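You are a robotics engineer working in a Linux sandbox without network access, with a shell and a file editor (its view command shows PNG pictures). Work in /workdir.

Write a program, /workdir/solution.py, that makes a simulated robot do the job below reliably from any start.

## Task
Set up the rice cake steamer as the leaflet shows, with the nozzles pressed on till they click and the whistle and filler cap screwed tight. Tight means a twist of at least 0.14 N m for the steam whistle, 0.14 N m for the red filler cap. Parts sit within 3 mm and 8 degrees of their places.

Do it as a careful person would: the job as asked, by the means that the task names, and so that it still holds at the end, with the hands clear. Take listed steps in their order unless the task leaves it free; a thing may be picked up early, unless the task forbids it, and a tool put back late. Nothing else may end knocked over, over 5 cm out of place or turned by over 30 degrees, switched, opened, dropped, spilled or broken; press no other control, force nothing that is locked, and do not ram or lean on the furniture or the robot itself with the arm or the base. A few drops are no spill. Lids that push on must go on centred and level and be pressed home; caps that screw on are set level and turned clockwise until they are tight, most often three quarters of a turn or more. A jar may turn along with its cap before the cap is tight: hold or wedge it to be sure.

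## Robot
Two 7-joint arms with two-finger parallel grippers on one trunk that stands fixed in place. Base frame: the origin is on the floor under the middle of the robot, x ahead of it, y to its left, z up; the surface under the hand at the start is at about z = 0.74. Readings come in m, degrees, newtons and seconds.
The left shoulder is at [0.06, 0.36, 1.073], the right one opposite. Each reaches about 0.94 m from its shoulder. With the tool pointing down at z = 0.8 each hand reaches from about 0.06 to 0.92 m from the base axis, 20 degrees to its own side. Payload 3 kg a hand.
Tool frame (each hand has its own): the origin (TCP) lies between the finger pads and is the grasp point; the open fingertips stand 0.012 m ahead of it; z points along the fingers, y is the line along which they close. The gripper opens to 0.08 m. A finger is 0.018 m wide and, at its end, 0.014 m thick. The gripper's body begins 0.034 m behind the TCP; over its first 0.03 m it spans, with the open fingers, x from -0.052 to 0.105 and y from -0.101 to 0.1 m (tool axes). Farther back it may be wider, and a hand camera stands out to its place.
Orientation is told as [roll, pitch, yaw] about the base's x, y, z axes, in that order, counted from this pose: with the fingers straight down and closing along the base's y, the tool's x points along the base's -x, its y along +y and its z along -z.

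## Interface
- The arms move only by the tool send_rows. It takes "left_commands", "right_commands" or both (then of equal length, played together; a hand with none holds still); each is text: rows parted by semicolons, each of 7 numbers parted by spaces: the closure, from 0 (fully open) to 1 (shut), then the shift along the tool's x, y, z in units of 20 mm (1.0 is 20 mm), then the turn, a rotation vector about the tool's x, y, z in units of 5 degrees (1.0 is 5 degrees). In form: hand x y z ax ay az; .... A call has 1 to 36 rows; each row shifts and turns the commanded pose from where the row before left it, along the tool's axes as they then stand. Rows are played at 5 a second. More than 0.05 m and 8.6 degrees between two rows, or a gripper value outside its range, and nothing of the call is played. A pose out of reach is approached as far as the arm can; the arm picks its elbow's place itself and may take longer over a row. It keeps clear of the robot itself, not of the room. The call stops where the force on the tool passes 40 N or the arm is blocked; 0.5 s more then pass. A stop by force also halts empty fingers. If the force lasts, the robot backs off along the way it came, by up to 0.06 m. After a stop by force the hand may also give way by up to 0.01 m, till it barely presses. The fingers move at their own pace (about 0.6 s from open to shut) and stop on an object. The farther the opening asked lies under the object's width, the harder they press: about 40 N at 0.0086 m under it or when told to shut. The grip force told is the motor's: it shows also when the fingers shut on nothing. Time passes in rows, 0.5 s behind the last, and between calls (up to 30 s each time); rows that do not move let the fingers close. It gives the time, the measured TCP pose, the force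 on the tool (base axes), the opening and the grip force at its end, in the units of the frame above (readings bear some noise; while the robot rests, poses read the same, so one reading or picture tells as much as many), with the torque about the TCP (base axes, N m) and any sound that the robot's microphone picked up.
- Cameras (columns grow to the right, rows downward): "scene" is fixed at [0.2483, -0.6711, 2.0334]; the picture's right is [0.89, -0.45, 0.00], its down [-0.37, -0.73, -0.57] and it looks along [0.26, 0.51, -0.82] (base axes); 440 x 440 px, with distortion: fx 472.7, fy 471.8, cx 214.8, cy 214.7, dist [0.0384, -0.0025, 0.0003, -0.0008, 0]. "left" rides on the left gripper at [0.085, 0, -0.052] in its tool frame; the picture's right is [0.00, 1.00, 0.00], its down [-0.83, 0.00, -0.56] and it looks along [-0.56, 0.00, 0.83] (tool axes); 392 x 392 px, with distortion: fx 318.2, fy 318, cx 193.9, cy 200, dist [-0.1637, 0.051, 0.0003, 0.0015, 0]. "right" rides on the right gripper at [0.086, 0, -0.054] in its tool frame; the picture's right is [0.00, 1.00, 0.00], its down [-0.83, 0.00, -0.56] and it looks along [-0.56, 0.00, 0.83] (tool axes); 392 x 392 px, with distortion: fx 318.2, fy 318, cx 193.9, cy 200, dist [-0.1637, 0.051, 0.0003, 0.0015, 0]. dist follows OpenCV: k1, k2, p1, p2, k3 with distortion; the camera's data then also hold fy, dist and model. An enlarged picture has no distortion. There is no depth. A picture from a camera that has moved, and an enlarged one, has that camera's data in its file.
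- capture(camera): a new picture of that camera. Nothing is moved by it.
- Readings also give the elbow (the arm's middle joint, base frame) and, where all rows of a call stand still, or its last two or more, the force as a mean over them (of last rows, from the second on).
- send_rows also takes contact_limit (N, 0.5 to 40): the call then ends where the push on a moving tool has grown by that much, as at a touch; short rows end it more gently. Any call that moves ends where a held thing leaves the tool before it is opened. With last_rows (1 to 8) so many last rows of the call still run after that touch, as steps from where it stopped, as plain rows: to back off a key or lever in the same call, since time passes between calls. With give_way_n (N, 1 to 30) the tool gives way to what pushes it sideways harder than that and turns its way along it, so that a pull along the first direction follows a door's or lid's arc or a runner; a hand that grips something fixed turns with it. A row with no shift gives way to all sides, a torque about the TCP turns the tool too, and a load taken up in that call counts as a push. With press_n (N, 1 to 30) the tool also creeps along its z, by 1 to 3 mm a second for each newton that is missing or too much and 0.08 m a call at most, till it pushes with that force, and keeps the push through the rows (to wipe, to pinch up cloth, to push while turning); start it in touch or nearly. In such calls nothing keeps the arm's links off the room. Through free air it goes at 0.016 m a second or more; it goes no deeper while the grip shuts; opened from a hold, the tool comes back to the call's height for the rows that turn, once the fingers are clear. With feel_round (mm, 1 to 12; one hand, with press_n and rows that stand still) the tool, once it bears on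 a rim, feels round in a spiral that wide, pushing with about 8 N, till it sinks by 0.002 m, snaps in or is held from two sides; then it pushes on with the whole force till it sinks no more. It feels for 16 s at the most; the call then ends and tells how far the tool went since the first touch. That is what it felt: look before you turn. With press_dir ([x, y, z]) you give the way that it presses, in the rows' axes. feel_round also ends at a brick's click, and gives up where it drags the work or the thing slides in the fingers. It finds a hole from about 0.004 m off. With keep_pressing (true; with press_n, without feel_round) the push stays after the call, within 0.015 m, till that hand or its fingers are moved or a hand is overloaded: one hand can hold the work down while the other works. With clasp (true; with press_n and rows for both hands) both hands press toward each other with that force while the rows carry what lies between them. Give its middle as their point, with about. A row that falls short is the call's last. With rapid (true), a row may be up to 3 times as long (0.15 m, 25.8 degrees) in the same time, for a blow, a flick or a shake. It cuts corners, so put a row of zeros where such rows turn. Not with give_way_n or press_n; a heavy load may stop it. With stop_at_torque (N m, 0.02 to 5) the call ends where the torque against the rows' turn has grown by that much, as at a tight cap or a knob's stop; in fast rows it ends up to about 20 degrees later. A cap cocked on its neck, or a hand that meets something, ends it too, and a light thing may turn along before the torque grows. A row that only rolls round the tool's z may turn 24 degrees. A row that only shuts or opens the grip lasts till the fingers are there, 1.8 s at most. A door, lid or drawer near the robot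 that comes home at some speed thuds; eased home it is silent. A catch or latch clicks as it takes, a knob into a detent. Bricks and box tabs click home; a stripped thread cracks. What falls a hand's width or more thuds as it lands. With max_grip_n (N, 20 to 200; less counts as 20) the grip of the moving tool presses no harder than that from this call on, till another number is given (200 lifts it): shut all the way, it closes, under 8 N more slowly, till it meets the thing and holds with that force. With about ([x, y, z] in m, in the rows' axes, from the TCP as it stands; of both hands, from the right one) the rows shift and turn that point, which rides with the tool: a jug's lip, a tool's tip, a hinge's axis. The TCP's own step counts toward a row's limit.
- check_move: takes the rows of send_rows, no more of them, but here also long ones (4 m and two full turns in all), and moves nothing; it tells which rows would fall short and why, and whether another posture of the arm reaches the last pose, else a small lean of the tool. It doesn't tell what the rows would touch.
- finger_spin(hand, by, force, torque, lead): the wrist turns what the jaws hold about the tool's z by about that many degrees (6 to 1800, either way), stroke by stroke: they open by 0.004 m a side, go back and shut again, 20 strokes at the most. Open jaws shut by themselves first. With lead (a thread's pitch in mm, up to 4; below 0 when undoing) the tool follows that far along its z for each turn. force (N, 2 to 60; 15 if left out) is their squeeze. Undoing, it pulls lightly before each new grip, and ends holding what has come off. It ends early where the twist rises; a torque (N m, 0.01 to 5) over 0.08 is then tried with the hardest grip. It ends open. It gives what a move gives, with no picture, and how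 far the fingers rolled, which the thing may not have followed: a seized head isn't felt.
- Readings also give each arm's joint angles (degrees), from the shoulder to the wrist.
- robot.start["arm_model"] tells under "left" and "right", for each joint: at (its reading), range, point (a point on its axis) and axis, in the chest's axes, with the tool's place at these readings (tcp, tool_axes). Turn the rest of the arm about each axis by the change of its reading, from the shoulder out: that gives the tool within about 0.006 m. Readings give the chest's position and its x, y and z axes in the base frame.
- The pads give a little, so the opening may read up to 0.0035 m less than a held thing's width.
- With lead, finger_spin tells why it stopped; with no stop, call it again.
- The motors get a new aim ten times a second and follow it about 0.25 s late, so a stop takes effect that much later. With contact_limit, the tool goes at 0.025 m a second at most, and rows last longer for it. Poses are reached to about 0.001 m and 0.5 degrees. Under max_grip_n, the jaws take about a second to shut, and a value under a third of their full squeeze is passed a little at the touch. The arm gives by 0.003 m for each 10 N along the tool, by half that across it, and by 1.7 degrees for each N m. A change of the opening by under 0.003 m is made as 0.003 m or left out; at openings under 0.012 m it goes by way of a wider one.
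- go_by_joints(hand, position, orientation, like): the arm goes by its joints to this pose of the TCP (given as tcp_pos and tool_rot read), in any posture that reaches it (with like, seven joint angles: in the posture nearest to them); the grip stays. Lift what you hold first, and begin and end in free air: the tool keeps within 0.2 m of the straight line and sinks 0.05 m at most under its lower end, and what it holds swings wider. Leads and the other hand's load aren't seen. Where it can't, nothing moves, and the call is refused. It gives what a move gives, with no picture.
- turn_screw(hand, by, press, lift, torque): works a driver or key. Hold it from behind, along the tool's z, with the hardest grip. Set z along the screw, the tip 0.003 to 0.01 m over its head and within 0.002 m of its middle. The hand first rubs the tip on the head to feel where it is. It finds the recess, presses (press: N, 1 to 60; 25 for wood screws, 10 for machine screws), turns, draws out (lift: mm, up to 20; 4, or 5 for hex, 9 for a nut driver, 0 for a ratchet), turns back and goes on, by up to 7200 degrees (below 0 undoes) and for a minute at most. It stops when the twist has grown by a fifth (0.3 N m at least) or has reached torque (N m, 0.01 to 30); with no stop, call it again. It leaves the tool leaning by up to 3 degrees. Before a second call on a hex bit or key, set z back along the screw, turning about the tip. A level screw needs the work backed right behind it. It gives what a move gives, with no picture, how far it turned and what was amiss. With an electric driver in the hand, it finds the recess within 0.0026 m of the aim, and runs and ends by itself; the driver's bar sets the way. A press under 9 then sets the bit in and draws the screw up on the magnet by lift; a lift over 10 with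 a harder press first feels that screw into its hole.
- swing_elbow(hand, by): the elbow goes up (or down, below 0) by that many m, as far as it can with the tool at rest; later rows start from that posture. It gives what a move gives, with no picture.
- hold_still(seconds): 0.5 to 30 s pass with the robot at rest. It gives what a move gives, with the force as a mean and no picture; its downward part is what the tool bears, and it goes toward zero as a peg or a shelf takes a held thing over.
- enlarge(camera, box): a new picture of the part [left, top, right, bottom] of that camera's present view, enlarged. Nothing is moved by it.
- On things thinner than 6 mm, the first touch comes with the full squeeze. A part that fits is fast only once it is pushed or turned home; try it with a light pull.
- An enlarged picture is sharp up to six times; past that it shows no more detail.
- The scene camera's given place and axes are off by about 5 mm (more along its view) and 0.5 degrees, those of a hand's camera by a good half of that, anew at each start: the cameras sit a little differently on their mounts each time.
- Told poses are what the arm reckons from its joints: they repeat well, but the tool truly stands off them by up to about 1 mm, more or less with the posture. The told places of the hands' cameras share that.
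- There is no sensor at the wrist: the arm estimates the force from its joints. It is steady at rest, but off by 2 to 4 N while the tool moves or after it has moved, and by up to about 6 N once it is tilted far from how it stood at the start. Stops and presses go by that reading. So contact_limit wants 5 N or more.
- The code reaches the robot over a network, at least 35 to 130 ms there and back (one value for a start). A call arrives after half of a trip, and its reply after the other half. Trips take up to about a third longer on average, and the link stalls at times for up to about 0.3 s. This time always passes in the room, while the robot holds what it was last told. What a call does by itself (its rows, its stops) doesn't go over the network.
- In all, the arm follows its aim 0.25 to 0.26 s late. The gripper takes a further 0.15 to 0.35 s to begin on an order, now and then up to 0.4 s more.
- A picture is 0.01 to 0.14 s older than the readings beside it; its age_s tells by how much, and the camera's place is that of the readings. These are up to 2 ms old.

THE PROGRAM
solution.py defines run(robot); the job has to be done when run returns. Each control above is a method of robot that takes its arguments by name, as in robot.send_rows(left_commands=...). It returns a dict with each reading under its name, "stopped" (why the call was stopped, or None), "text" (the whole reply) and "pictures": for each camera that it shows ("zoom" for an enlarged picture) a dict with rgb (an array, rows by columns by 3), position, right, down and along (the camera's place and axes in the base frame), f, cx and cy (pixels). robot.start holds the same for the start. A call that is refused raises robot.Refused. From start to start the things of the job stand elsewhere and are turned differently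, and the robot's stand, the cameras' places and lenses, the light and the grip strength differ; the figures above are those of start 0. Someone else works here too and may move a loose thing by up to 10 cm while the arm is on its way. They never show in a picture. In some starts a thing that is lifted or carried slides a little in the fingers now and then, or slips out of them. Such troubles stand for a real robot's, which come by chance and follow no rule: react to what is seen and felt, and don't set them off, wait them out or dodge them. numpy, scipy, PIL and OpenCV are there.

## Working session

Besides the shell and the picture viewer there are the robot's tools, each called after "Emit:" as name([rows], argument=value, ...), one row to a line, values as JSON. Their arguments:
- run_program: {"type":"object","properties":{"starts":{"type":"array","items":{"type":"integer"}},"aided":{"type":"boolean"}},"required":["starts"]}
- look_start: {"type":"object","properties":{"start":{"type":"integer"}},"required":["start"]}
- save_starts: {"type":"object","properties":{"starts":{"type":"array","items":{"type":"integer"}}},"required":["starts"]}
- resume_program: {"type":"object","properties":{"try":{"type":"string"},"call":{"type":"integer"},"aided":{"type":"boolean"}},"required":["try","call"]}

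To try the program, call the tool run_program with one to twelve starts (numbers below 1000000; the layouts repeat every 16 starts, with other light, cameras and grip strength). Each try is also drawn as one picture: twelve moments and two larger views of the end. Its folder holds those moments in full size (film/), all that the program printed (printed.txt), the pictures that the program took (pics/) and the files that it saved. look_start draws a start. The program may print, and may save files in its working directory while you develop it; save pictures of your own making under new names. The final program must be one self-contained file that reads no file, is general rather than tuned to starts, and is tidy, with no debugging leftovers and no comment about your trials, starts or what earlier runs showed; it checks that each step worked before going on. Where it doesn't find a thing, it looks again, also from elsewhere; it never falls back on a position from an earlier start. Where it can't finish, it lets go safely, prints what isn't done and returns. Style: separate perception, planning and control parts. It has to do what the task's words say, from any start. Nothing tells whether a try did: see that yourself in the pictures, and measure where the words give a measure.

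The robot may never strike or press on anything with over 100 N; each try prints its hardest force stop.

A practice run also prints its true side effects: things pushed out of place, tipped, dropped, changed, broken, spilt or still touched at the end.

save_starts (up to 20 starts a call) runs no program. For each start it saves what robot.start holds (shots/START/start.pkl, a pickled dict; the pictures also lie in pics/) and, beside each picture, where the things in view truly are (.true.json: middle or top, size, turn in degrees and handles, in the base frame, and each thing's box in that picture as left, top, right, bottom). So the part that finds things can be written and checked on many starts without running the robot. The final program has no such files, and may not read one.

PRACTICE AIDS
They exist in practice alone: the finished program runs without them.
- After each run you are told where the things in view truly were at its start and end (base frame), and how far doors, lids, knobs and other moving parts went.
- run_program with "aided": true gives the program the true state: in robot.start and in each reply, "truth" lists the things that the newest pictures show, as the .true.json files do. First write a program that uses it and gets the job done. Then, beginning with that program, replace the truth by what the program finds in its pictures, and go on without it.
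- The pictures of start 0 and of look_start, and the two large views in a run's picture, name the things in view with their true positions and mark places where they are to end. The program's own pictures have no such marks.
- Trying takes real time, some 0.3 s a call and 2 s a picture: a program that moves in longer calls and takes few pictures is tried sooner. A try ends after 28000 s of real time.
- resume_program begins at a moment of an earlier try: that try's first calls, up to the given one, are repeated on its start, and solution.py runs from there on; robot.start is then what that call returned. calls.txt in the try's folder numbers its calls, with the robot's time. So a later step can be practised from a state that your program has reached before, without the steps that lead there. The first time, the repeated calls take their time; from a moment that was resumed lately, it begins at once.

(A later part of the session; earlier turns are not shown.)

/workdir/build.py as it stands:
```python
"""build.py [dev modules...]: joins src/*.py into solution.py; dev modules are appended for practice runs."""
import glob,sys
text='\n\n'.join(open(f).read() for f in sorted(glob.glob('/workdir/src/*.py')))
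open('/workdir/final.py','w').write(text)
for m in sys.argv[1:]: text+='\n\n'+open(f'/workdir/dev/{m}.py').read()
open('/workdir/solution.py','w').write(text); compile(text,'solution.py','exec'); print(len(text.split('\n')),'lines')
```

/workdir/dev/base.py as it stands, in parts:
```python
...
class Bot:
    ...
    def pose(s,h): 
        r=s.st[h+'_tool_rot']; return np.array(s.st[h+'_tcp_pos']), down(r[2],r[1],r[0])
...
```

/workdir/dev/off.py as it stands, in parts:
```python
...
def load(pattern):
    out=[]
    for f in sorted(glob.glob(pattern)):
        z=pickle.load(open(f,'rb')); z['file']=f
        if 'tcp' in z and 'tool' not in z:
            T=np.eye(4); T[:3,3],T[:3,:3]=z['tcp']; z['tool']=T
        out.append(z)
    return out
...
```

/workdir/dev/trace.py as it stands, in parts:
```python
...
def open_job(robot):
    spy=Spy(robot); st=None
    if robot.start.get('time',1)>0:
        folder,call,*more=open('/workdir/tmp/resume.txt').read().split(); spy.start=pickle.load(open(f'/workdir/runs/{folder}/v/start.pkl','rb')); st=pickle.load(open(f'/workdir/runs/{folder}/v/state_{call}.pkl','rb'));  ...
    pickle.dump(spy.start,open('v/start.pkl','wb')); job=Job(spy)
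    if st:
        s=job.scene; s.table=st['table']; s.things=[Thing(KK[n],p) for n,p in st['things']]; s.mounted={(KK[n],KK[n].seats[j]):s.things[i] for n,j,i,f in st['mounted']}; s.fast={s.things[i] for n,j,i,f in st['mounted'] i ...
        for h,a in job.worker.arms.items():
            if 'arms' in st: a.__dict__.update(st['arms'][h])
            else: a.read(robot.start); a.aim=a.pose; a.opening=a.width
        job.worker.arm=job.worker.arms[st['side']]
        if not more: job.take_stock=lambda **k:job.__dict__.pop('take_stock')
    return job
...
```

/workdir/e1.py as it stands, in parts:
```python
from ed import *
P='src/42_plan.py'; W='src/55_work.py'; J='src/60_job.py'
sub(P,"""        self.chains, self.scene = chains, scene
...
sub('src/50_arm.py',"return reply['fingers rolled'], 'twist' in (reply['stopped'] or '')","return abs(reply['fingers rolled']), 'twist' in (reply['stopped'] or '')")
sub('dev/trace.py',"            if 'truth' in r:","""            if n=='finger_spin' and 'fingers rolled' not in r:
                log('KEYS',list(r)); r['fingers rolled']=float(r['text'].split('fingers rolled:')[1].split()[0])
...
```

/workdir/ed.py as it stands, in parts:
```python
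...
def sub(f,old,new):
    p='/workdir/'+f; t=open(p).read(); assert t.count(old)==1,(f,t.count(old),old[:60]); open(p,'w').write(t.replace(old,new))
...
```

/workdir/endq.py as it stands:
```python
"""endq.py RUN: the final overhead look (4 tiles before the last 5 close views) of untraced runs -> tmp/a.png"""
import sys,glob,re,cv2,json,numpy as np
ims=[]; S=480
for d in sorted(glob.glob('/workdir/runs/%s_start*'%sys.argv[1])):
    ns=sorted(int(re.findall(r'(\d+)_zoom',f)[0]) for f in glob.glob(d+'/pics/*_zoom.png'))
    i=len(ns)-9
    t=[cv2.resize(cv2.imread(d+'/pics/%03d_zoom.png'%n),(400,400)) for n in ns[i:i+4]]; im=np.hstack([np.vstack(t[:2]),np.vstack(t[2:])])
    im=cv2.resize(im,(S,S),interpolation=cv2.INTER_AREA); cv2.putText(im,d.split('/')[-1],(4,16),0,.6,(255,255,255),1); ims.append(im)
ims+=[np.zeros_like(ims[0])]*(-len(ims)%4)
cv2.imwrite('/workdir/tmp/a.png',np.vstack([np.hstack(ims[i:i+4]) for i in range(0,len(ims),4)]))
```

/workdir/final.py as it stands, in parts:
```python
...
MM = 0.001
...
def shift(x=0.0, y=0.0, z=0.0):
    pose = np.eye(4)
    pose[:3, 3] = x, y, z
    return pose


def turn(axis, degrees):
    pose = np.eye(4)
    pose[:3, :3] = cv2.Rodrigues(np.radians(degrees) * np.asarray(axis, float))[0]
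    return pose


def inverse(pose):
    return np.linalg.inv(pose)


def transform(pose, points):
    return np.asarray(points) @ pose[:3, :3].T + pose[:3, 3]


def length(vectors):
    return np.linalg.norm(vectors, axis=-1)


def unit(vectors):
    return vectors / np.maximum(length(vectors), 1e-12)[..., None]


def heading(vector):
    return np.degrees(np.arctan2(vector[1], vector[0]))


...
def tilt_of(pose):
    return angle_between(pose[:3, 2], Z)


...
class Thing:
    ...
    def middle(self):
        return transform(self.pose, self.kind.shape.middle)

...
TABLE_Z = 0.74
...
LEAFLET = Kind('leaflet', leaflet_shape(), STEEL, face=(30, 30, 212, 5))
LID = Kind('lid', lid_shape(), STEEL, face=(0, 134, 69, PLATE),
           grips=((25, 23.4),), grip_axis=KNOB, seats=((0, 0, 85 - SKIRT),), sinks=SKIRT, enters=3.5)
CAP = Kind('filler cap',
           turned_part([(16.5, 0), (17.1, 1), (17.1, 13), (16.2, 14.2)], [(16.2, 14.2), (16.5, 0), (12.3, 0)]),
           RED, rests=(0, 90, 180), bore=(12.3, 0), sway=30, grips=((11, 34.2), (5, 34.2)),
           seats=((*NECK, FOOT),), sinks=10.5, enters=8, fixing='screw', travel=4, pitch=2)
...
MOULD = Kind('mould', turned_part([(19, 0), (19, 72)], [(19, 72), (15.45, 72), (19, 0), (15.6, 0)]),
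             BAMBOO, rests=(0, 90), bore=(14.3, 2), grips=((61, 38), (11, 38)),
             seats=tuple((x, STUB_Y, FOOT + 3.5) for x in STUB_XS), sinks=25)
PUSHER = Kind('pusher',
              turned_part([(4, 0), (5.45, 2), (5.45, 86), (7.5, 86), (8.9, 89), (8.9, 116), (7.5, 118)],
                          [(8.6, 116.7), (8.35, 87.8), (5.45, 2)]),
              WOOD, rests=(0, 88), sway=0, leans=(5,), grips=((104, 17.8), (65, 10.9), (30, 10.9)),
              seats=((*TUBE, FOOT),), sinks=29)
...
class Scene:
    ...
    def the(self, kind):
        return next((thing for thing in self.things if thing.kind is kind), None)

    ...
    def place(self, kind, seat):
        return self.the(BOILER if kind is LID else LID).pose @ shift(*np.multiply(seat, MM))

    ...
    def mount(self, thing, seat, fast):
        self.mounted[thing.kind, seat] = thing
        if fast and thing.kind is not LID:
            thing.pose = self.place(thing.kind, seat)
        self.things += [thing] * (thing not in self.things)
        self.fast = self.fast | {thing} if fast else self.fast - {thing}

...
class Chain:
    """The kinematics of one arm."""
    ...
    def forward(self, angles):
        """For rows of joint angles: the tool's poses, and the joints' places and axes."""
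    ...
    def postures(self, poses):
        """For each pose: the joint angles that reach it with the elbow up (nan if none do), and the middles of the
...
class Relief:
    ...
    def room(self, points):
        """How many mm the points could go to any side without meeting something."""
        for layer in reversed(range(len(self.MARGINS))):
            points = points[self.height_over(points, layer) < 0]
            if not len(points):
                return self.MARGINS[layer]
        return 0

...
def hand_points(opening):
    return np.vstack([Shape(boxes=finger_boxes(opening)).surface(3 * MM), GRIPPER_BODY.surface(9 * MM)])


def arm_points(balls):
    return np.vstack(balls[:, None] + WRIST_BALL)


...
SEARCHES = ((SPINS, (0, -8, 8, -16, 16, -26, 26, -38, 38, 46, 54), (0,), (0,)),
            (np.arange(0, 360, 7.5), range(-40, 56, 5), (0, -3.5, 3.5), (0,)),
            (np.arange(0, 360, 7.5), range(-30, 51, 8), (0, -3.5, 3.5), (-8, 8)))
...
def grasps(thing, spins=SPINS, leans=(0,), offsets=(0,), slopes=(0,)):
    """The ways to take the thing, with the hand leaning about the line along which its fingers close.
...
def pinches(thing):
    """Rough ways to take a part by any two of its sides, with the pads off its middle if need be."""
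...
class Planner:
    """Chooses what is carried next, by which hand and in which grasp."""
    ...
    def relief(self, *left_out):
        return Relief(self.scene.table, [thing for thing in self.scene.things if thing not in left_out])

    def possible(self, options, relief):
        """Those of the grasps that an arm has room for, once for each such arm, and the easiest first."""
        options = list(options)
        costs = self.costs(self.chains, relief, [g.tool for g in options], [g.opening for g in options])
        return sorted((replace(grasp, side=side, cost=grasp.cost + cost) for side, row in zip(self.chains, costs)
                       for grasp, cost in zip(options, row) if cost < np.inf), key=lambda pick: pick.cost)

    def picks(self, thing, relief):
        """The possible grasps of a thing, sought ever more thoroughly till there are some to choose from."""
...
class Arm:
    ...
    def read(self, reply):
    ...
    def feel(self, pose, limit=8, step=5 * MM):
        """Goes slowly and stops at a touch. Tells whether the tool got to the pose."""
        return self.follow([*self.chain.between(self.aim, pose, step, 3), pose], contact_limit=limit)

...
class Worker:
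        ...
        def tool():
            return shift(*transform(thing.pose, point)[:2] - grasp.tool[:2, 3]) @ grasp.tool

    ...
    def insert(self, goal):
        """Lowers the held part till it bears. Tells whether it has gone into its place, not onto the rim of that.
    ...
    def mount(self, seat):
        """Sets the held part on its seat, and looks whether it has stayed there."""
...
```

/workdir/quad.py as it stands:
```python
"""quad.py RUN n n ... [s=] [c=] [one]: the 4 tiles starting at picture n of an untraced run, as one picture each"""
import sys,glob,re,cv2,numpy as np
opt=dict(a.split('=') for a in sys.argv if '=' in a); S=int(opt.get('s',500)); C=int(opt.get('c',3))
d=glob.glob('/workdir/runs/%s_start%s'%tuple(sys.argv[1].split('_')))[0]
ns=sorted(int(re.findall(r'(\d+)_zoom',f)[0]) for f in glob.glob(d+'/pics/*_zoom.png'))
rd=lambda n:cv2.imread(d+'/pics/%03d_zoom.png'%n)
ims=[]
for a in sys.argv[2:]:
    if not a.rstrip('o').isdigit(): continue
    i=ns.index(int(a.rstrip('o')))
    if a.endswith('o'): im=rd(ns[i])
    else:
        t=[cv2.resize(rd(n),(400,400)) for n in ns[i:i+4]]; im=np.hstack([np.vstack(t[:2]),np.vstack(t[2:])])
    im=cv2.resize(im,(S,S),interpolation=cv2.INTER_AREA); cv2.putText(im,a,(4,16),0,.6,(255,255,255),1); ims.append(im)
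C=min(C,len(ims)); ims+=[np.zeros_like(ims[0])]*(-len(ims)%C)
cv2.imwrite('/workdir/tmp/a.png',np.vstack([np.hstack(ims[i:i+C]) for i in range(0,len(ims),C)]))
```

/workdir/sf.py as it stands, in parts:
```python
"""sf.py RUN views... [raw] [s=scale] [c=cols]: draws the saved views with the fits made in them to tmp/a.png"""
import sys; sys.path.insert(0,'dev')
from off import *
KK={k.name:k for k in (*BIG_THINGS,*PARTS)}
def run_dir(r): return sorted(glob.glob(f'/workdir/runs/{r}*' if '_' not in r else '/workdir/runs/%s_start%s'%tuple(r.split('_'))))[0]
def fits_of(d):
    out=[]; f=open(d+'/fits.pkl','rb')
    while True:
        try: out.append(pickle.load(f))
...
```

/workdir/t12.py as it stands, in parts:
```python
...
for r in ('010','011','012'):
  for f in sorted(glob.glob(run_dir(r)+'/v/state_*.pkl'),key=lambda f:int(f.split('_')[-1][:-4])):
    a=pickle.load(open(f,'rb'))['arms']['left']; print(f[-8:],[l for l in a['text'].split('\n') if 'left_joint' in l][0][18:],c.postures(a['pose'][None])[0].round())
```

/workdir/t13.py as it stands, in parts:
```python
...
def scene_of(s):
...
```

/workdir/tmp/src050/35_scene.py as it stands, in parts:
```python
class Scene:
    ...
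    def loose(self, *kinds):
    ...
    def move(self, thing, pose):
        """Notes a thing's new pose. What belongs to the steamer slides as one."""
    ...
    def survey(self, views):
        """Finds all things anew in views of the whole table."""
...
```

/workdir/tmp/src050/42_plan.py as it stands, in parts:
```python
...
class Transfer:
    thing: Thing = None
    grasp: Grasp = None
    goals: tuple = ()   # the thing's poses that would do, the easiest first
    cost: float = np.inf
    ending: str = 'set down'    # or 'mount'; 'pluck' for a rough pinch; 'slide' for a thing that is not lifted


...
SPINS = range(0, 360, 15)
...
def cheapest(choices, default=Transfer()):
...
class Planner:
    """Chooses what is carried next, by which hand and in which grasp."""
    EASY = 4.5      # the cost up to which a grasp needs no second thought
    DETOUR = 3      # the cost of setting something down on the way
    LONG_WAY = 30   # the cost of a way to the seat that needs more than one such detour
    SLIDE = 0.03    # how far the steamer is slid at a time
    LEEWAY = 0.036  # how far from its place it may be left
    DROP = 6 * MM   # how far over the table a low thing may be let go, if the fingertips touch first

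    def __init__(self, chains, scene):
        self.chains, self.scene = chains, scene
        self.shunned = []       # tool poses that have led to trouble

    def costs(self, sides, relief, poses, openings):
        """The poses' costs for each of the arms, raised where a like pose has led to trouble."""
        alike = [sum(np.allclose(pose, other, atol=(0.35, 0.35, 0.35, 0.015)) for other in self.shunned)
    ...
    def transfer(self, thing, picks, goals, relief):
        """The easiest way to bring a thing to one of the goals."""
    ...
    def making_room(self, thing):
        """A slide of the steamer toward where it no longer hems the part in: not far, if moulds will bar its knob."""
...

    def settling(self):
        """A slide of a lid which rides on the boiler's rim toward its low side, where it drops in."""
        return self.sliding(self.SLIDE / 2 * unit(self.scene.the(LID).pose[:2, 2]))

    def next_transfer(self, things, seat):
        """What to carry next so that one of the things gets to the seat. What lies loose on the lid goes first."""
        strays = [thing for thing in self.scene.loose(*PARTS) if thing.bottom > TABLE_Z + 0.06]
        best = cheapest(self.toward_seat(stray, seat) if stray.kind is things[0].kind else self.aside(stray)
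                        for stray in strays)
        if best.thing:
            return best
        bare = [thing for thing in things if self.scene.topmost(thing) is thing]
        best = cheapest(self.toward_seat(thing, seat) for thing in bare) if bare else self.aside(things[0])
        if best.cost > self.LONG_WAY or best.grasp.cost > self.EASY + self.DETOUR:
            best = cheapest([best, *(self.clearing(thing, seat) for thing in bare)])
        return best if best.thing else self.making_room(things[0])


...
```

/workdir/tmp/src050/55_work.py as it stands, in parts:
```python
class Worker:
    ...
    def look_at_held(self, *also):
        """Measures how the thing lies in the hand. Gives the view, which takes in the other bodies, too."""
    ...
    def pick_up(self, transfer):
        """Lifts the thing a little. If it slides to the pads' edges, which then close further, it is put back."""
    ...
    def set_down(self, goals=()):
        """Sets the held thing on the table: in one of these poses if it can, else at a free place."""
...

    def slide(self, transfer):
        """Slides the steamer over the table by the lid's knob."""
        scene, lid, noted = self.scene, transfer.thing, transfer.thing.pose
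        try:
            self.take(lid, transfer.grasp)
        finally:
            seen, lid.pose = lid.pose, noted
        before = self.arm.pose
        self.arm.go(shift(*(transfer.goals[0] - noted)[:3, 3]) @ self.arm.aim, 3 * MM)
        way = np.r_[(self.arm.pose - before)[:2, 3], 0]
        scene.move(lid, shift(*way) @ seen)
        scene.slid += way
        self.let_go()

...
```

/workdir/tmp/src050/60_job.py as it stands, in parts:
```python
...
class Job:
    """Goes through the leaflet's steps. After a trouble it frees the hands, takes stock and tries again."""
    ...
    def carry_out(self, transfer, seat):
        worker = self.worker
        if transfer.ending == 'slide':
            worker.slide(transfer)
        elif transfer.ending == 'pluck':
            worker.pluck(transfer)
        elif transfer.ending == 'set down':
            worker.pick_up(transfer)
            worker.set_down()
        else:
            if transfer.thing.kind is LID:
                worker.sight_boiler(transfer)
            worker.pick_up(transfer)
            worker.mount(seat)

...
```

View /workdir/tmp/a.png

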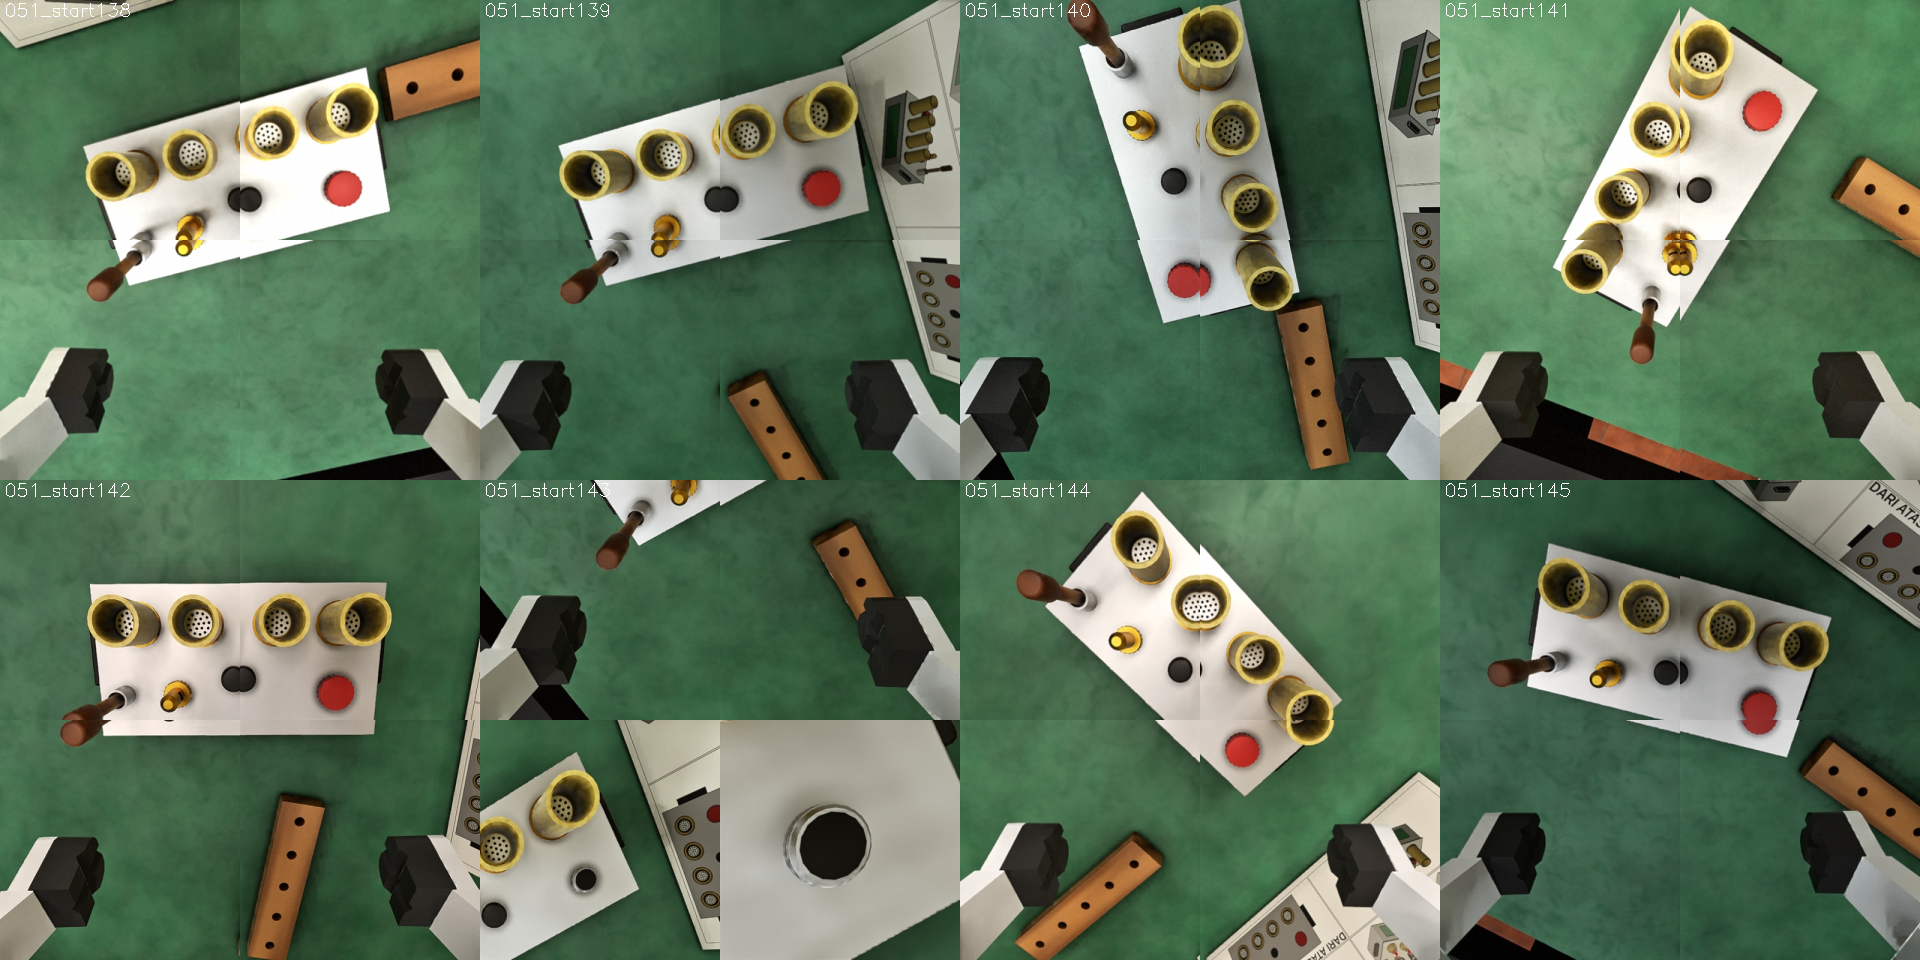

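View /workdir/runs/051_start143/film.png

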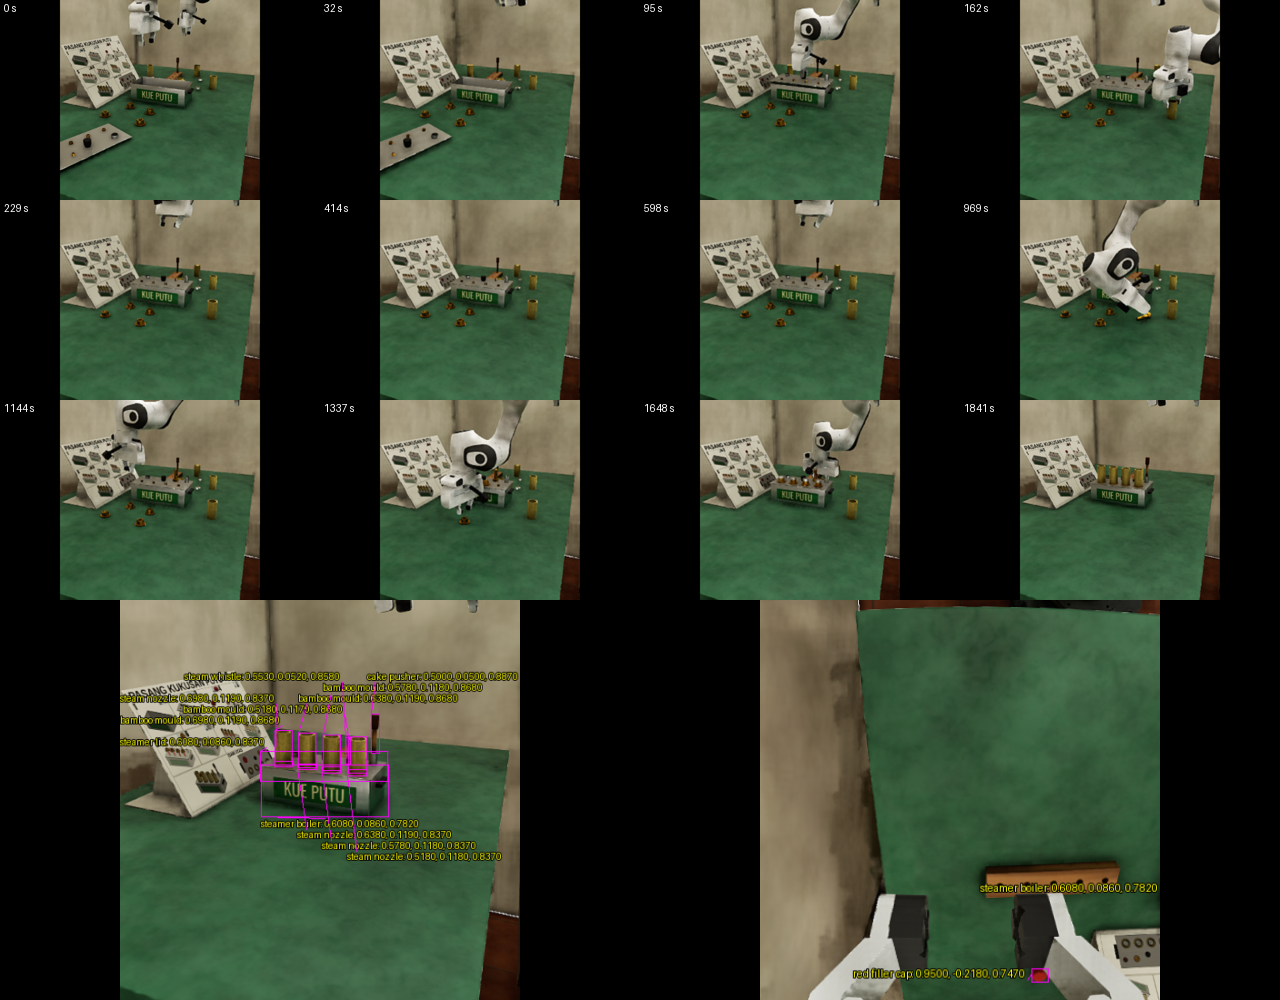

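```bash
cd /workdir && export OMP_NUM_THREADS=1 OPENBLAS_NUM_THREADS=1; cat > tmp/t143.py <<'E'
import sys; sys.path.insert(0,'/workdir')
from tdrop import *
def mk(xy=(.95,-.218)):
    chains,sc=scene_of(31); pl=Planner(chains,sc)
    t=sc.the(LID); t.pose=sc.place(LID,LID.seats[0]); sc.mount(t,LID.seats[0],True)
    c=sc.the(CAP); was=c.middle; c.pose=shift(*xy,.74); return chains,sc,pl,c,was
if __name__=='__main__':
    chains,sc,pl,c,was=mk(); L=sc.the(LEAFLET).pose
    print('was',was,'leaflet',L[:2,3],heading(L[:3,0]),'cap in leaflet frame',transform(inverse(L),c.middle),'table',sc.table)
    print([(o.kind.name,np.round(o.middle[:2],3)) for o in sc.things if length(o.middle-c.middle)<.35])
    for name,out in (('all',[c]),('only leaflet',[o for o in sc.things if o.kind is not LEAFLET]),('no leaflet',[c,sc.the(LEAFLET)]),('nothing',sc.things)):
        r=pl.relief(*out); p=pl.picks(c,r); q=pl.possible(pinches(c),r); print(name,len(p),len(q),[(g.side,round(180-tilt_of(g.tool)),round(g.cost,1)) for g in p[:4]])
    r=pl.relief(*[o for o in sc.things if o.kind is not LEAFLET]); G=list(grasps(c,*SEARCHES[1]))+list(grasps(c,*SEARCHES[2]))
    G=[g for g in G if r.room(transform(g.tool,hand_points(g.opening)))]; ch=chains['right']; A,B=ch.postures(np.array([g.tool for g in G]))
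    print(len(G),np.isfinite(A).all(1).sum(),ch.low,ch.high)
    rows=[(min(np.min(a-ch.low),np.min(ch.high-a),a[3]-25),g,a,b) for g,a,b in zip(G,A,B) if np.isfinite(a).all()]
    for sp,g,a,b in sorted(rows,key=lambda x:-x[0])[:14]: print('%.0f'%sp,np.int32(a),'lean%.0f'%(180-tilt_of(g.tool)),'closing%.0f'%heading(g.tool[:3,1]),'room',r.room(transform(g.tool,hand_points(g.opening))),r.room(arm_points(b)),g.cost)
E
python3 tmp/t143.py
```

```text
was [ 0.884 -0.162  0.747] leaflet [0.82  0.098] -2.274714141788707 cap in leaflet frame [ 0.143 -0.311  0.007] table [[ 1.082  0.695]
 [ 1.08   0.721]
 [ 1.079  0.742]
 [ 1.077  0.745]
 [ 1.074  0.746]
 [ 1.045  0.746]
 [ 1.035  0.746]
 [ 1.026  0.746]
 [ 0.688  0.748]
 [ 0.238  0.747]
 [ 0.217  0.747]
 [ 0.215  0.746]
 [ 0.215  0.743]
 [ 0.21   0.31 ]
 [ 0.21   0.259]
 [ 0.209  0.203]
 [ 0.208 -0.054]
 [ 0.208 -0.057]
 [ 0.208 -0.133]
 [ 0.208 -0.137]
 [ 0.209 -0.188]
 [ 0.213 -0.542]
 [ 0.214 -0.545]
 [ 0.215 -0.546]
 [ 0.254 -0.547]
 [ 0.266 -0.547]
 [ 0.469 -0.548]
 [ 0.508 -0.548]
 [ 0.761 -0.549]
 [ 0.862 -0.549]
 [ 0.972 -0.547]
 [ 1.057 -0.546]
 [ 1.07  -0.546]
 [ 1.073 -0.545]
 [ 1.074 -0.544]
 [ 1.076 -0.54 ]
 [ 1.082  0.691]]
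[('leaflet', array([0.927, 0.094])), ('rack', array([ 0.664, -0.228])), ('pusher', array([ 0.667, -0.329])), ('mould', array([ 0.83 , -0.269])), ('strainer', array([ 0.783, -0.201])), ('filler cap', array([ 0.95 , -0.218])), ('whistle', array([ 0.713, -0.044]))]
all 0 0 []
only leaflet 0 0 []
no leaflet 0 0 []
nothing 0 0 []
3674 0 [-164.  -99. -164.    6. -164.  -33. -209.] [164.  99. 164. 174. 164. 179. 119.]
```

Emit:
save_starts(starts=[143])

```text
shots/143: start.pkl, pics/000_scene.true.json, pics/000_right.true.json, pics/000_left.true.json
```

```bash
cd /workdir && export OMP_NUM_THREADS=1 OPENBLAS_NUM_THREADS=1; cat > tmp/t143b.py <<'E'
import sys; sys.path.insert(0,'/workdir')
from sf import *
from scipy.optimize import minimize
for f in ('shots/143/start.pkl','data/31/start.pkl','data/30/start.pkl'):
    st=pickle.load(open(f,'rb')); ch=Chain(st,'right'); print(f,ch.shoulder,ch.points[1],st['chest position'],length(np.array([.95,-.218,.747])-ch.points[1]))
st=pickle.load(open('shots/143/start.pkl','rb')); ch=Chain(st,'right')
for q4 in (27,30,33,37,42,50):
    out=[]
    for roll in (0,):
        r=minimize(lambda x:-length(ch.forward(np.array([[0,60,0,q4,0,x[0],x[1]]]))[0][0,:3,3]-ch.points[1]),[100,0]); out.append((round(-r.fun,4),np.int32(r.x)))
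    print(q4,out)
E
python3 tmp/t143b.py; grep -h "out of reach" runs/0[34]*/log.txt | cut -c1-330 | head -5
```

```text
shots/143/start.pkl [ 0.06  -0.36   1.073] [ 0.06  -0.36   1.073] [0.0001, 0.0001, 1.0732] 0.9583653061333135
data/31/start.pkl [ 0.06  -0.36   1.073] [ 0.06  -0.36   1.073] [0.0002, 0.0001, 1.073] 0.958273025879368
data/30/start.pkl [ 0.06  -0.36   1.073] [ 0.06  -0.36   1.073] [-0.0, 0.0, 1.0729] 0.9583709146254387
27 [(np.float64(0.9443), array([10,  0], dtype=int32))]
30 [(np.float64(0.944), array([9, 0], dtype=int32))]
33 [(np.float64(0.9432), array([8, 0], dtype=int32))]
37 [(np.float64(0.9414), array([6, 0], dtype=int32))]
42 [(np.float64(0.938), array([4, 0], dtype=int32))]
50 [(np.float64(0.9296), array([0, 0], dtype=int32))]
```

```bash
cd /workdir && d=runs/051_start143; sed -n 113,175p $d/calls.txt | awk '{printf "%s:%d%s ", $1,$2,substr($4,1,1)}'; echo; python3 - <<'E'
import glob,re,json
d='/workdir/runs/051_start143'
for f in sorted(glob.glob(d+'/pics/*_zoom.json'),key=lambda f:int(re.findall(r'(\d+)_zoom',f)[0])):
    n=int(re.findall(r'(\d+)_zoom',f)[0])
    if 112<n<185: j=json.load(open(f)); print(n,[round(x,2) for x in j['position']],int(j['f']),end='; ')
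E
```

```text
113:99e 114:99e 115:99e 116:110s 117:111g 118:112s 119:118s 120:119g 121:120s 122:120e 123:120e 124:120e 125:120e 126:136s 127:137s 128:137e 129:139s 130:141s 131:141e 132:142s 133:144s 134:145s 135:145e 136:153s 137:157s 138:157e 139:159s 140:160s 141:162s 142:163s 143:171s 144:172g 145:173s 146:173e 147:173e 148:173e 149:173e 150:179s 151:181s 152:182s 153:182e 154:183s 155:187s 156:188g 157:189s 158:190s 159:191g 160:191s 161:193s 162:194e 163:194e 164:194e 165:194e 166:196s 167:196e 168:196e 169:196e 170:196e 171:198s 172:198e 173:198e 174:198e 175:199e 
115 [0.52, 0.07, 0.99] 552; 116 [0.52, 0.07, 0.99] 555; 117 [0.52, 0.07, 0.99] 554; 118 [0.52, 0.06, 0.99] 558; 126 [0.52, 0.07, 0.97] 552; 127 [0.52, 0.07, 0.97] 555; 128 [0.52, 0.07, 0.97] 554; 129 [0.52, 0.07, 0.97] 558; 138 [0.92, -0.28, 1.02] 552; 139 [0.92, -0.28, 1.02] 555; 140 [0.92, -0.28, 1.02] 554; 141 [0.92, -0.28, 1.02] 558; 145 [0.75, -0.31, 0.92] 677; 148 [0.75, -0.3, 0.86] 439; 153 [0.75, -0.3, 0.89] 438; 157 [0.42, 0.16, 0.88] 439; 167 [0.82, -0.25, 0.92] 552; 168 [0.82, -0.25, 0.92] 555; 169 [0.82, -0.25, 0.92] 554; 170 [0.82, -0.25, 0.92] 558; 175 [0.82, -0.24, 0.82] 793; 
```

```bash
cd /workdir && python3 quad.py 051_143 138 167 175o s=480 c=3
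```

```text
(no output)
```

View /workdir/tmp/a.png

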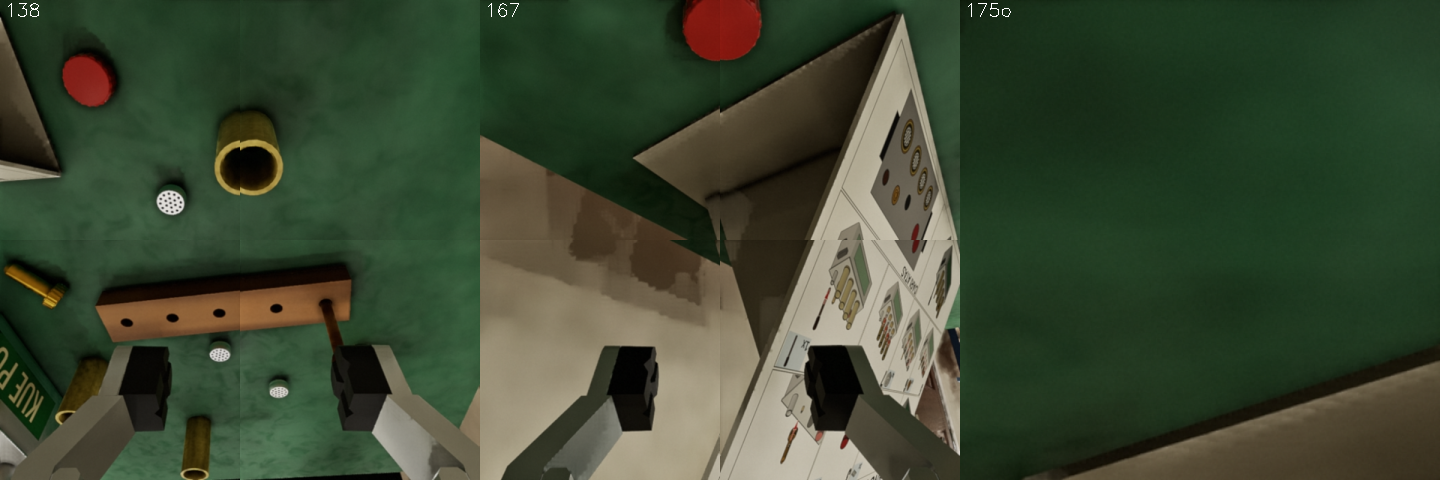

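```bash
cd /workdir && export OMP_NUM_THREADS=1 OPENBLAS_NUM_THREADS=1; cat > tmp/e.py <<'E'
import sys; sys.path.insert(0,'/workdir')
from ed import *
sub('src/42_plan.py',"""    ending: str = 'set down'    # or 'mount'; 'pluck' for a rough pinch; 'slide' for a thing that is not lifted
""","""    ending: str = 'set down'    # or 'mount', 'pluck' (a rough pinch), 'slide' (no lift) or 'rake' (as a tool)
""")
sub('src/42_plan.py',"""    DROP = 6 * MM   #""","""    RAKE = 0.065    # how far the pusher's tip is drawn to fetch a part
    DROP = 6 * MM   #""")
sub('src/42_plan.py',"""    def settling(self):""",'''    def rake_goals(self, thing, bearing, lean, relief):
        """Poses of the leaning pusher with its tip behind the thing, if both are free to go along the bearing."""
        way = transform(turn(Z, bearing), X)
        rod = shift(*thing.middle[:2], TABLE_Z + 6 * MM) @ turn(Z, bearing) @ turn(Y, lean)
        surface = transform(thing.pose, thing.kind.shape.surface(3 * MM))
        behind = (11 * MM - transform(inverse(rod), surface)[:, 0].min()) / np.cos(np.radians(lean))
        rod = shift(*-behind * way) @ rod
        both = np.vstack([surface + 2 * MM * Z, transform(rod, PUSHER.shape.surface(6 * MM))])
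        free = all(relief.room(both + drawn * way) > 2 for drawn in np.linspace(0, self.RAKE, 5))
        return [rod @ turn(Z, spin) for spin in SPINS[::2]] if free else []

    def raking(self, thing):
        """A transfer of the pusher to where it can draw a part that is out of reach toward the nearer arm."""
        pusher = next((other for other in self.scene.loose(PUSHER) if other is not thing), None)
        toward = min((chain.shoulder - thing.middle for chain in self.chains.values()), key=length)
        if not pusher or thing.kind is LID or length(toward) < 0.9:
            return Transfer()
        relief = self.relief(thing, pusher)
        picks = self.picks(pusher, self.relief(pusher))
        for lean in range(15, 61, 15):
            goals = [goal for aside in (0, -20, 20, -40, 40)
                     for goal in self.rake_goals(thing, heading(toward) + aside, lean, relief)]
            if (transfer := self.transfer(pusher, picks, goals, relief)).thing:
                return replace(transfer, ending='rake')
        return Transfer()

    def settling(self):''')
sub('src/42_plan.py',"""        return best if best.thing else self.making_room(things[0])""",
"""        return best if best.thing else cheapest([self.making_room(things[0]), *map(self.raking, things)])""")
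sub('src/55_work.py',"""    def slide(self, transfer):""",'''    def rake(self, transfer):
        """Draws a far part nearer with the tip of the leaning pusher, puts that back and looks where the part is."""
        arm, goal = self.arms[transfer.grasp.side], transfer.goals[0]
        self.pick_up(transfer)
        self.venture = goal @ inverse(self.grasp.hold)
        self.move(shift(z=0.02) @ self.venture)
        self.look_at_held()
        arm.feel(goal @ inverse(self.grasp.hold), limit=6)
        arm.feel(shift(*self.planner.RAKE * unit(goal[:2, 2])) @ arm.aim, limit=6)
        self.set_down([self.source])
        self.survey(thorough=False)

    def slide(self, transfer):''')
sub('src/60_job.py',"""        elif transfer.ending == 'set down':""","""        elif transfer.ending == 'rake':
            worker.rake(transfer)
        elif transfer.ending == 'set down':""")
sub('dev/trace.py',"""    if robot.start.get('time',1)>0:
""","""    if robot.start.get('time',1)>0 and open('/workdir/tmp/resume.txt').read().startswith('shots'):
        folder,call=open('/workdir/tmp/resume.txt').read().split(); spy.start=pickle.load(open(f'/workdir/{folder}/start.pkl','rb')); CALLS[0]=int(call)
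        pickle.dump(spy.start,open('v/start.pkl','wb')); job=Job(spy)
        for h,a in job.worker.arms.items(): a.read(robot.start); a.aim=a.pose; a.opening=a.width
        return job
    if robot.start.get('time',1)>0:
""")
E
python3 tmp/e.py; awk 'length>120' src/*.py; cat > tmp/t143c.py <<'E'
import sys; sys.path.insert(0,'/workdir'); sys.path.insert(0,'/workdir/tmp')
from t143 import *
for clear in (0,1):
  for xy in ((.95,-.218),(.98,-.25),(1.0,-.3),(1.02,-.4),(.97,.5),(.97,-.16)):
    chains,sc,pl,c,was=mk(xy)
    if clear: [o for o in sc.loose(MOULD) if o.middle[0]>.8][0].pose=shift(.4,.15,.74)
    t0=time.process_time(); t=pl.next_transfer([c],CAP.seats[0])
    print(clear,xy,t.thing and (t.thing.kind.name,t.ending,t.grasp.side,'pick lean%.0f'%(180-tilt_of(t.grasp.tool)),'rod%.0f'%tilt_of(t.goals[0]),'tool%.0f'%(180-tilt_of(t.goals[0]@inverse(t.grasp.hold))),'dir%.0f'%heading(t.goals[0][:3,2]),round(float(t.cost),1)),'%.0fs'%(time.process_time()-t0),flush=True)
E
timeout 560 python3 tmp/t143c.py; sed -n 1,135p src/35_scene.py | grep -n "def \|\"\"\"" | cut -c1-170
```

```text
0 (0.95, -0.218) ('pusher', 'rake', 'right', 'pick lean26', 'rod15', 'tool41', 'dir-151', 9.8) 30s
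0 (0.98, -0.25) ('pusher', 'rake', 'right', 'pick lean16', 'rod30', 'tool46', 'dir-173', 9.0) 39s
0 (1.0, -0.3) ('pusher', 'rake', 'right', 'pick lean8', 'rod45', 'tool49', 'dir-176', 9.0) 43s
0 (1.02, -0.4) None 45s
0 (0.97, 0.5) None 46s
0 (0.97, -0.16) ('pusher', 'rake', 'right', 'pick lean0', 'rod45', 'tool45', 'dir-148', 7.7) 20s
1 (0.95, -0.218) ('pusher', 'rake', 'right', 'pick lean26', 'rod15', 'tool41', 'dir-151', 9.8) 32s
1 (0.98, -0.25) ('pusher', 'rake', 'right', 'pick lean16', 'rod30', 'tool46', 'dir-173', 9.0) 41s
1 (1.0, -0.3) ('pusher', 'rake', 'right', 'pick lean8', 'rod45', 'tool49', 'dir-176', 9.0) 43s
1 (1.02, -0.4) None 44s
1 (0.97, 0.5) None 44s
1 (0.97, -0.16) ('pusher', 'rake', 'right', 'pick lean0', 'rod45', 'tool45', 'dir-148', 7.7) 19s
2:    """What is known of the table and of the things on it."""
4:    def __init__(self):
11:    def the(self, kind):
14:    def steamer(self):
17:    def loose(self, *kinds):
21:    def riders(self):
22:        """The parts that show on their seats, and so may be fast to the lid."""
26:    def place(self, kind, seat):
29:    def bearer(self, kind, seat):
30:        """The thing that a part goes onto."""
34:    def ready(self, kind, seat):
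35:        """Whether all that lies under the seat is in place."""
39:    def covered(self, kind, seat):
42:    def done(self, step):
45:    def mount(self, thing, seat, fast):
52:    def levelled(self, pose):
53:        """The pose of a lid that is down in the boiler, at the place of this one."""
56:    def note_lid(self, pose):
57:        """Notes the pose of the mounted lid, and whether it is still down or rides on the boiler's rim."""
64:    def topmost(self, thing):
65:        """The loose part that lies on the thing, or else the thing itself."""
69:    def move(self, thing, pose):
70:        """Notes a thing's new pose. What belongs to the steamer slides as one."""
79:    def glimpse(self, thing, pose):
80:        """Notes a pose that was seen from afar: not its height, and for the steamer only a clear change."""
90:    def missing(self):
94:    def survey(self, views):
95:        """Finds all things anew in views of the whole table."""
111:    def find_steamer(self, views):
112:        """The things of the steamer, brought up to date. If the lid has come off the boiler, nothing is mounted."""
124:    def refresh(self, view):
125:        """Corrects the places of the things in a near view. Gives those that are not where they were."""
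```

```bash
cd /workdir && cat dev/upto.py tmp/upto.txt; echo "shots/143 154" > tmp/resume.txt
printf 'del STEPS[2:]\n' > dev/two.py; python3 build.py trace two
```

```text
_ns=Job.next_step
def _next(self):
    s=_ns(self)
    if s and s[0] is KK[open('/workdir/tmp/upto.txt').read().strip()]: raise SystemExit
    return s
Job.next_step=_next
_run=run
def run(robot):
    try: _run(robot)
    except SystemExit: pass
whistle
2522 lines
```

Emit:
resume_program(try="051_start143", call=154)

```text
start 143: the program ran to its end; ended at 1007 s after 698 calls; force stops 0; side effects: none; picture: runs/053_start143/film.png
truly, at the start (base frame, m): steamer boiler middle [0.608, 0.086, 0.782], turned -179.0 degrees; steamer lid middle [0.679, 0.566, 0.76], turned 68.0 degrees; cake strainer middle [0.588, -0.22, 0.748], turned -15.0 degrees; bamboo mould middle [0.564, -0.052, 0.776], turned 89.0 degrees; cake strainer middle [0.783, -0.203, 0.748], turned 177.0 degrees; bamboo mould middle [0.552, -0.378, 0.776], turned -147.0 degrees; cake strainer middle [0.482, -0.115, 0.748], turned -40.0 degrees; bamboo mould middle [0.413, -0.164, 0.776], turned 33.0 degrees; cake strainer middle [0.507, -0.275, 0.748], turned -2.0 degrees; bamboo mould middle [0.83, -0.27, 0.776], turned -162.0 degrees; cake pusher middle [0.666, -0.33, 0.803], turned -88.0 degrees; steam nozzle middle [0.595, 0.256, 0.749], turned 110.0 degrees; steam nozzle middle [0.7, 0.232, 0.749], turned -102.0 degrees; steam nozzle middle [0.753, 0.347, 0.749], turned -97.0 degrees; steam nozzle middle [0.588, 0.359, 0.749], turned -76.0 degrees; steam whistle middle [0.714, -0.044, 0.75], turned 44.0 degrees
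truly, at the end (base frame, m): steamer boiler middle [0.608, 0.086, 0.782], turned -179.0 degrees; steamer lid middle [0.608, 0.086, 0.837], turned -179.0 degrees; cake strainer middle [0.588, -0.22, 0.748], turned -15.0 degrees; bamboo mould middle [0.564, -0.052, 0.776], turned 89.0 degrees; cake strainer middle [0.783, -0.203, 0.748], turned 177.0 degrees; bamboo mould middle [0.552, -0.378, 0.776], turned -147.0 degrees; cake strainer middle [0.482, -0.115, 0.748], turned -40.0 degrees; bamboo mould middle [0.413, -0.164, 0.776], turned 33.0 degrees; cake strainer middle [0.507, -0.275, 0.748], turned -2.0 degrees; bamboo mould middle [0.351, 0.2, 0.776], turned -36.0 degrees; cake pusher middle [0.666, -0.33, 0.803], turned -88.0 degrees; steam nozzle middle [0.595, 0.256, 0.749], turned 110.0 degrees; steam nozzle middle [0.7, 0.232, 0.749], turned -102.0 degrees; steam nozzle middle [0.753, 0.347, 0.749], turned -97.0 degrees; steam nozzle middle [0.588, 0.359, 0.749], turned -76.0 degrees; steam whistle middle [0.714, -0.044, 0.75], turned 44.0 degrees
Trouble with the lid: the steamer and what stands by it are not all to be seen.
Trouble with the lid: the steamer and what stands by it are not all to be seen.
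Trouble with the lid: the steamer and what stands by it are not all to be seen.
Trouble with the lid: the steamer and what stands by it are not all to be seen.
Trouble with the lid: the steamer and what stands by it are not all to be seen.
Trouble with the lid: the steamer and what stands by it are not all to be seen.
Not done: lid (the steamer and what stands by it are not all to be seen).
Not done: filler cap (it was not got to).
```

```bash
cd /workdir && export OMP_NUM_THREADS=1 OPENBLAS_NUM_THREADS=1; grep -h SURVEY runs/053_start143/log.txt | head -2 | cut -c1-150; cat > tmp/mkstate.py <<'E'
import sys; sys.path.insert(0,'/workdir'); sys.path.insert(0,'/workdir/tmp')
from t143 import *
d='/workdir/runs/053_start143/v/'; first=sorted(glob.glob(d+'state_*.pkl'),key=lambda f:int(f.split('_')[-1][:-4]))[0]; print(first)
st=pickle.load(open(first,'rb')); chains,sc,pl,c,was=mk()
sc.the(LID).pose=sc.place(LID,LID.seats[0]); print(heading(sc.the(LID).pose[:3,0]),sc.the(LID).pose[:3,3])
if abs(heading(sc.the(LID).pose[:3,0]))<90: sc.the(LID).pose=sc.the(LID).pose@turn(Z,180)
st.update(table=sc.table,things=[(t.kind.name,t.pose) for t in sc.things],mounted=[('lid',0,sc.things.index(sc.the(LID)),True)],side='right')
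pickle.dump(st,open(d+'state_154.pkl','wb'))
E
python3 tmp/mkstate.py; echo "053_start143 154 x" > tmp/resume.txt; python3 build.py trace two
```

```text
SURVEY 1 8 missing ['boiler'] changed []
SURVEY 1 16 missing ['boiler'] changed []
/workdir/runs/053_start143/v/state_154.pkl
0.7983552136194197 [0.608 0.086 0.817]
2522 lines
```

Emit:
resume_program(try="051_start143", call=154)

```text
start 143: the program ran to its end; ended at 1035 s after 642 calls; force stops 0; side effects: none; picture: runs/054_start143/film.png
truly, at the start (base frame, m): steamer boiler middle [0.608, 0.086, 0.782], turned -179.0 degrees; steamer lid middle [0.679, 0.566, 0.76], turned 68.0 degrees; cake strainer middle [0.588, -0.22, 0.748], turned -15.0 degrees; bamboo mould middle [0.564, -0.052, 0.776], turned 89.0 degrees; cake strainer middle [0.783, -0.203, 0.748], turned 177.0 degrees; bamboo mould middle [0.552, -0.378, 0.776], turned -147.0 degrees; cake strainer middle [0.482, -0.115, 0.748], turned -40.0 degrees; bamboo mould middle [0.413, -0.164, 0.776], turned 33.0 degrees; cake strainer middle [0.507, -0.275, 0.748], turned -2.0 degrees; bamboo mould middle [0.83, -0.27, 0.776], turned -162.0 degrees; cake pusher middle [0.666, -0.33, 0.803], turned -88.0 degrees; steam nozzle middle [0.595, 0.256, 0.749], turned 110.0 degrees; steam nozzle middle [0.7, 0.232, 0.749], turned -102.0 degrees; steam nozzle middle [0.753, 0.347, 0.749], turned -97.0 degrees; steam nozzle middle [0.588, 0.359, 0.749], turned -76.0 degrees; steam whistle middle [0.714, -0.044, 0.75], turned 44.0 degrees
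truly, at the end (base frame, m): steamer boiler middle [0.608, 0.086, 0.782], turned -179.0 degrees; steamer lid middle [0.608, 0.086, 0.837], turned -179.0 degrees; cake strainer middle [0.588, -0.22, 0.748], turned -15.0 degrees; bamboo mould middle [0.564, -0.052, 0.776], turned 89.0 degrees; cake strainer middle [0.783, -0.203, 0.748], turned 177.0 degrees; bamboo mould middle [0.552, -0.378, 0.776], turned -147.0 degrees; cake strainer middle [0.482, -0.115, 0.748], turned -40.0 degrees; bamboo mould middle [0.413, -0.164, 0.776], turned 33.0 degrees; cake strainer middle [0.507, -0.275, 0.748], turned -2.0 degrees; bamboo mould middle [0.351, 0.2, 0.776], turned -36.0 degrees; cake pusher middle [0.439, 0.238, 0.748], turned -50.0 degrees; steam nozzle middle [0.595, 0.256, 0.749], turned 110.0 degrees; steam nozzle middle [0.7, 0.232, 0.749], turned -102.0 degrees; steam nozzle middle [0.753, 0.347, 0.749], turned -97.0 degrees; steam nozzle middle [0.588, 0.359, 0.749], turned -76.0 degrees; steam whistle middle [0.714, -0.044, 0.75], turned 44.0 degrees
Trouble with the filler cap: the pusher lies askew in the fingers.
Trouble with the filler cap: no hand can get at the filler cap.
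Trouble with the filler cap: no hand can get at the filler cap.
Trouble with the filler cap: no hand can get at the filler cap.
Trouble with the filler cap: no hand can get at the filler cap.
Trouble with the filler cap: no hand can get at the filler cap.
Not done: filler cap (no hand can get at the filler cap).
```

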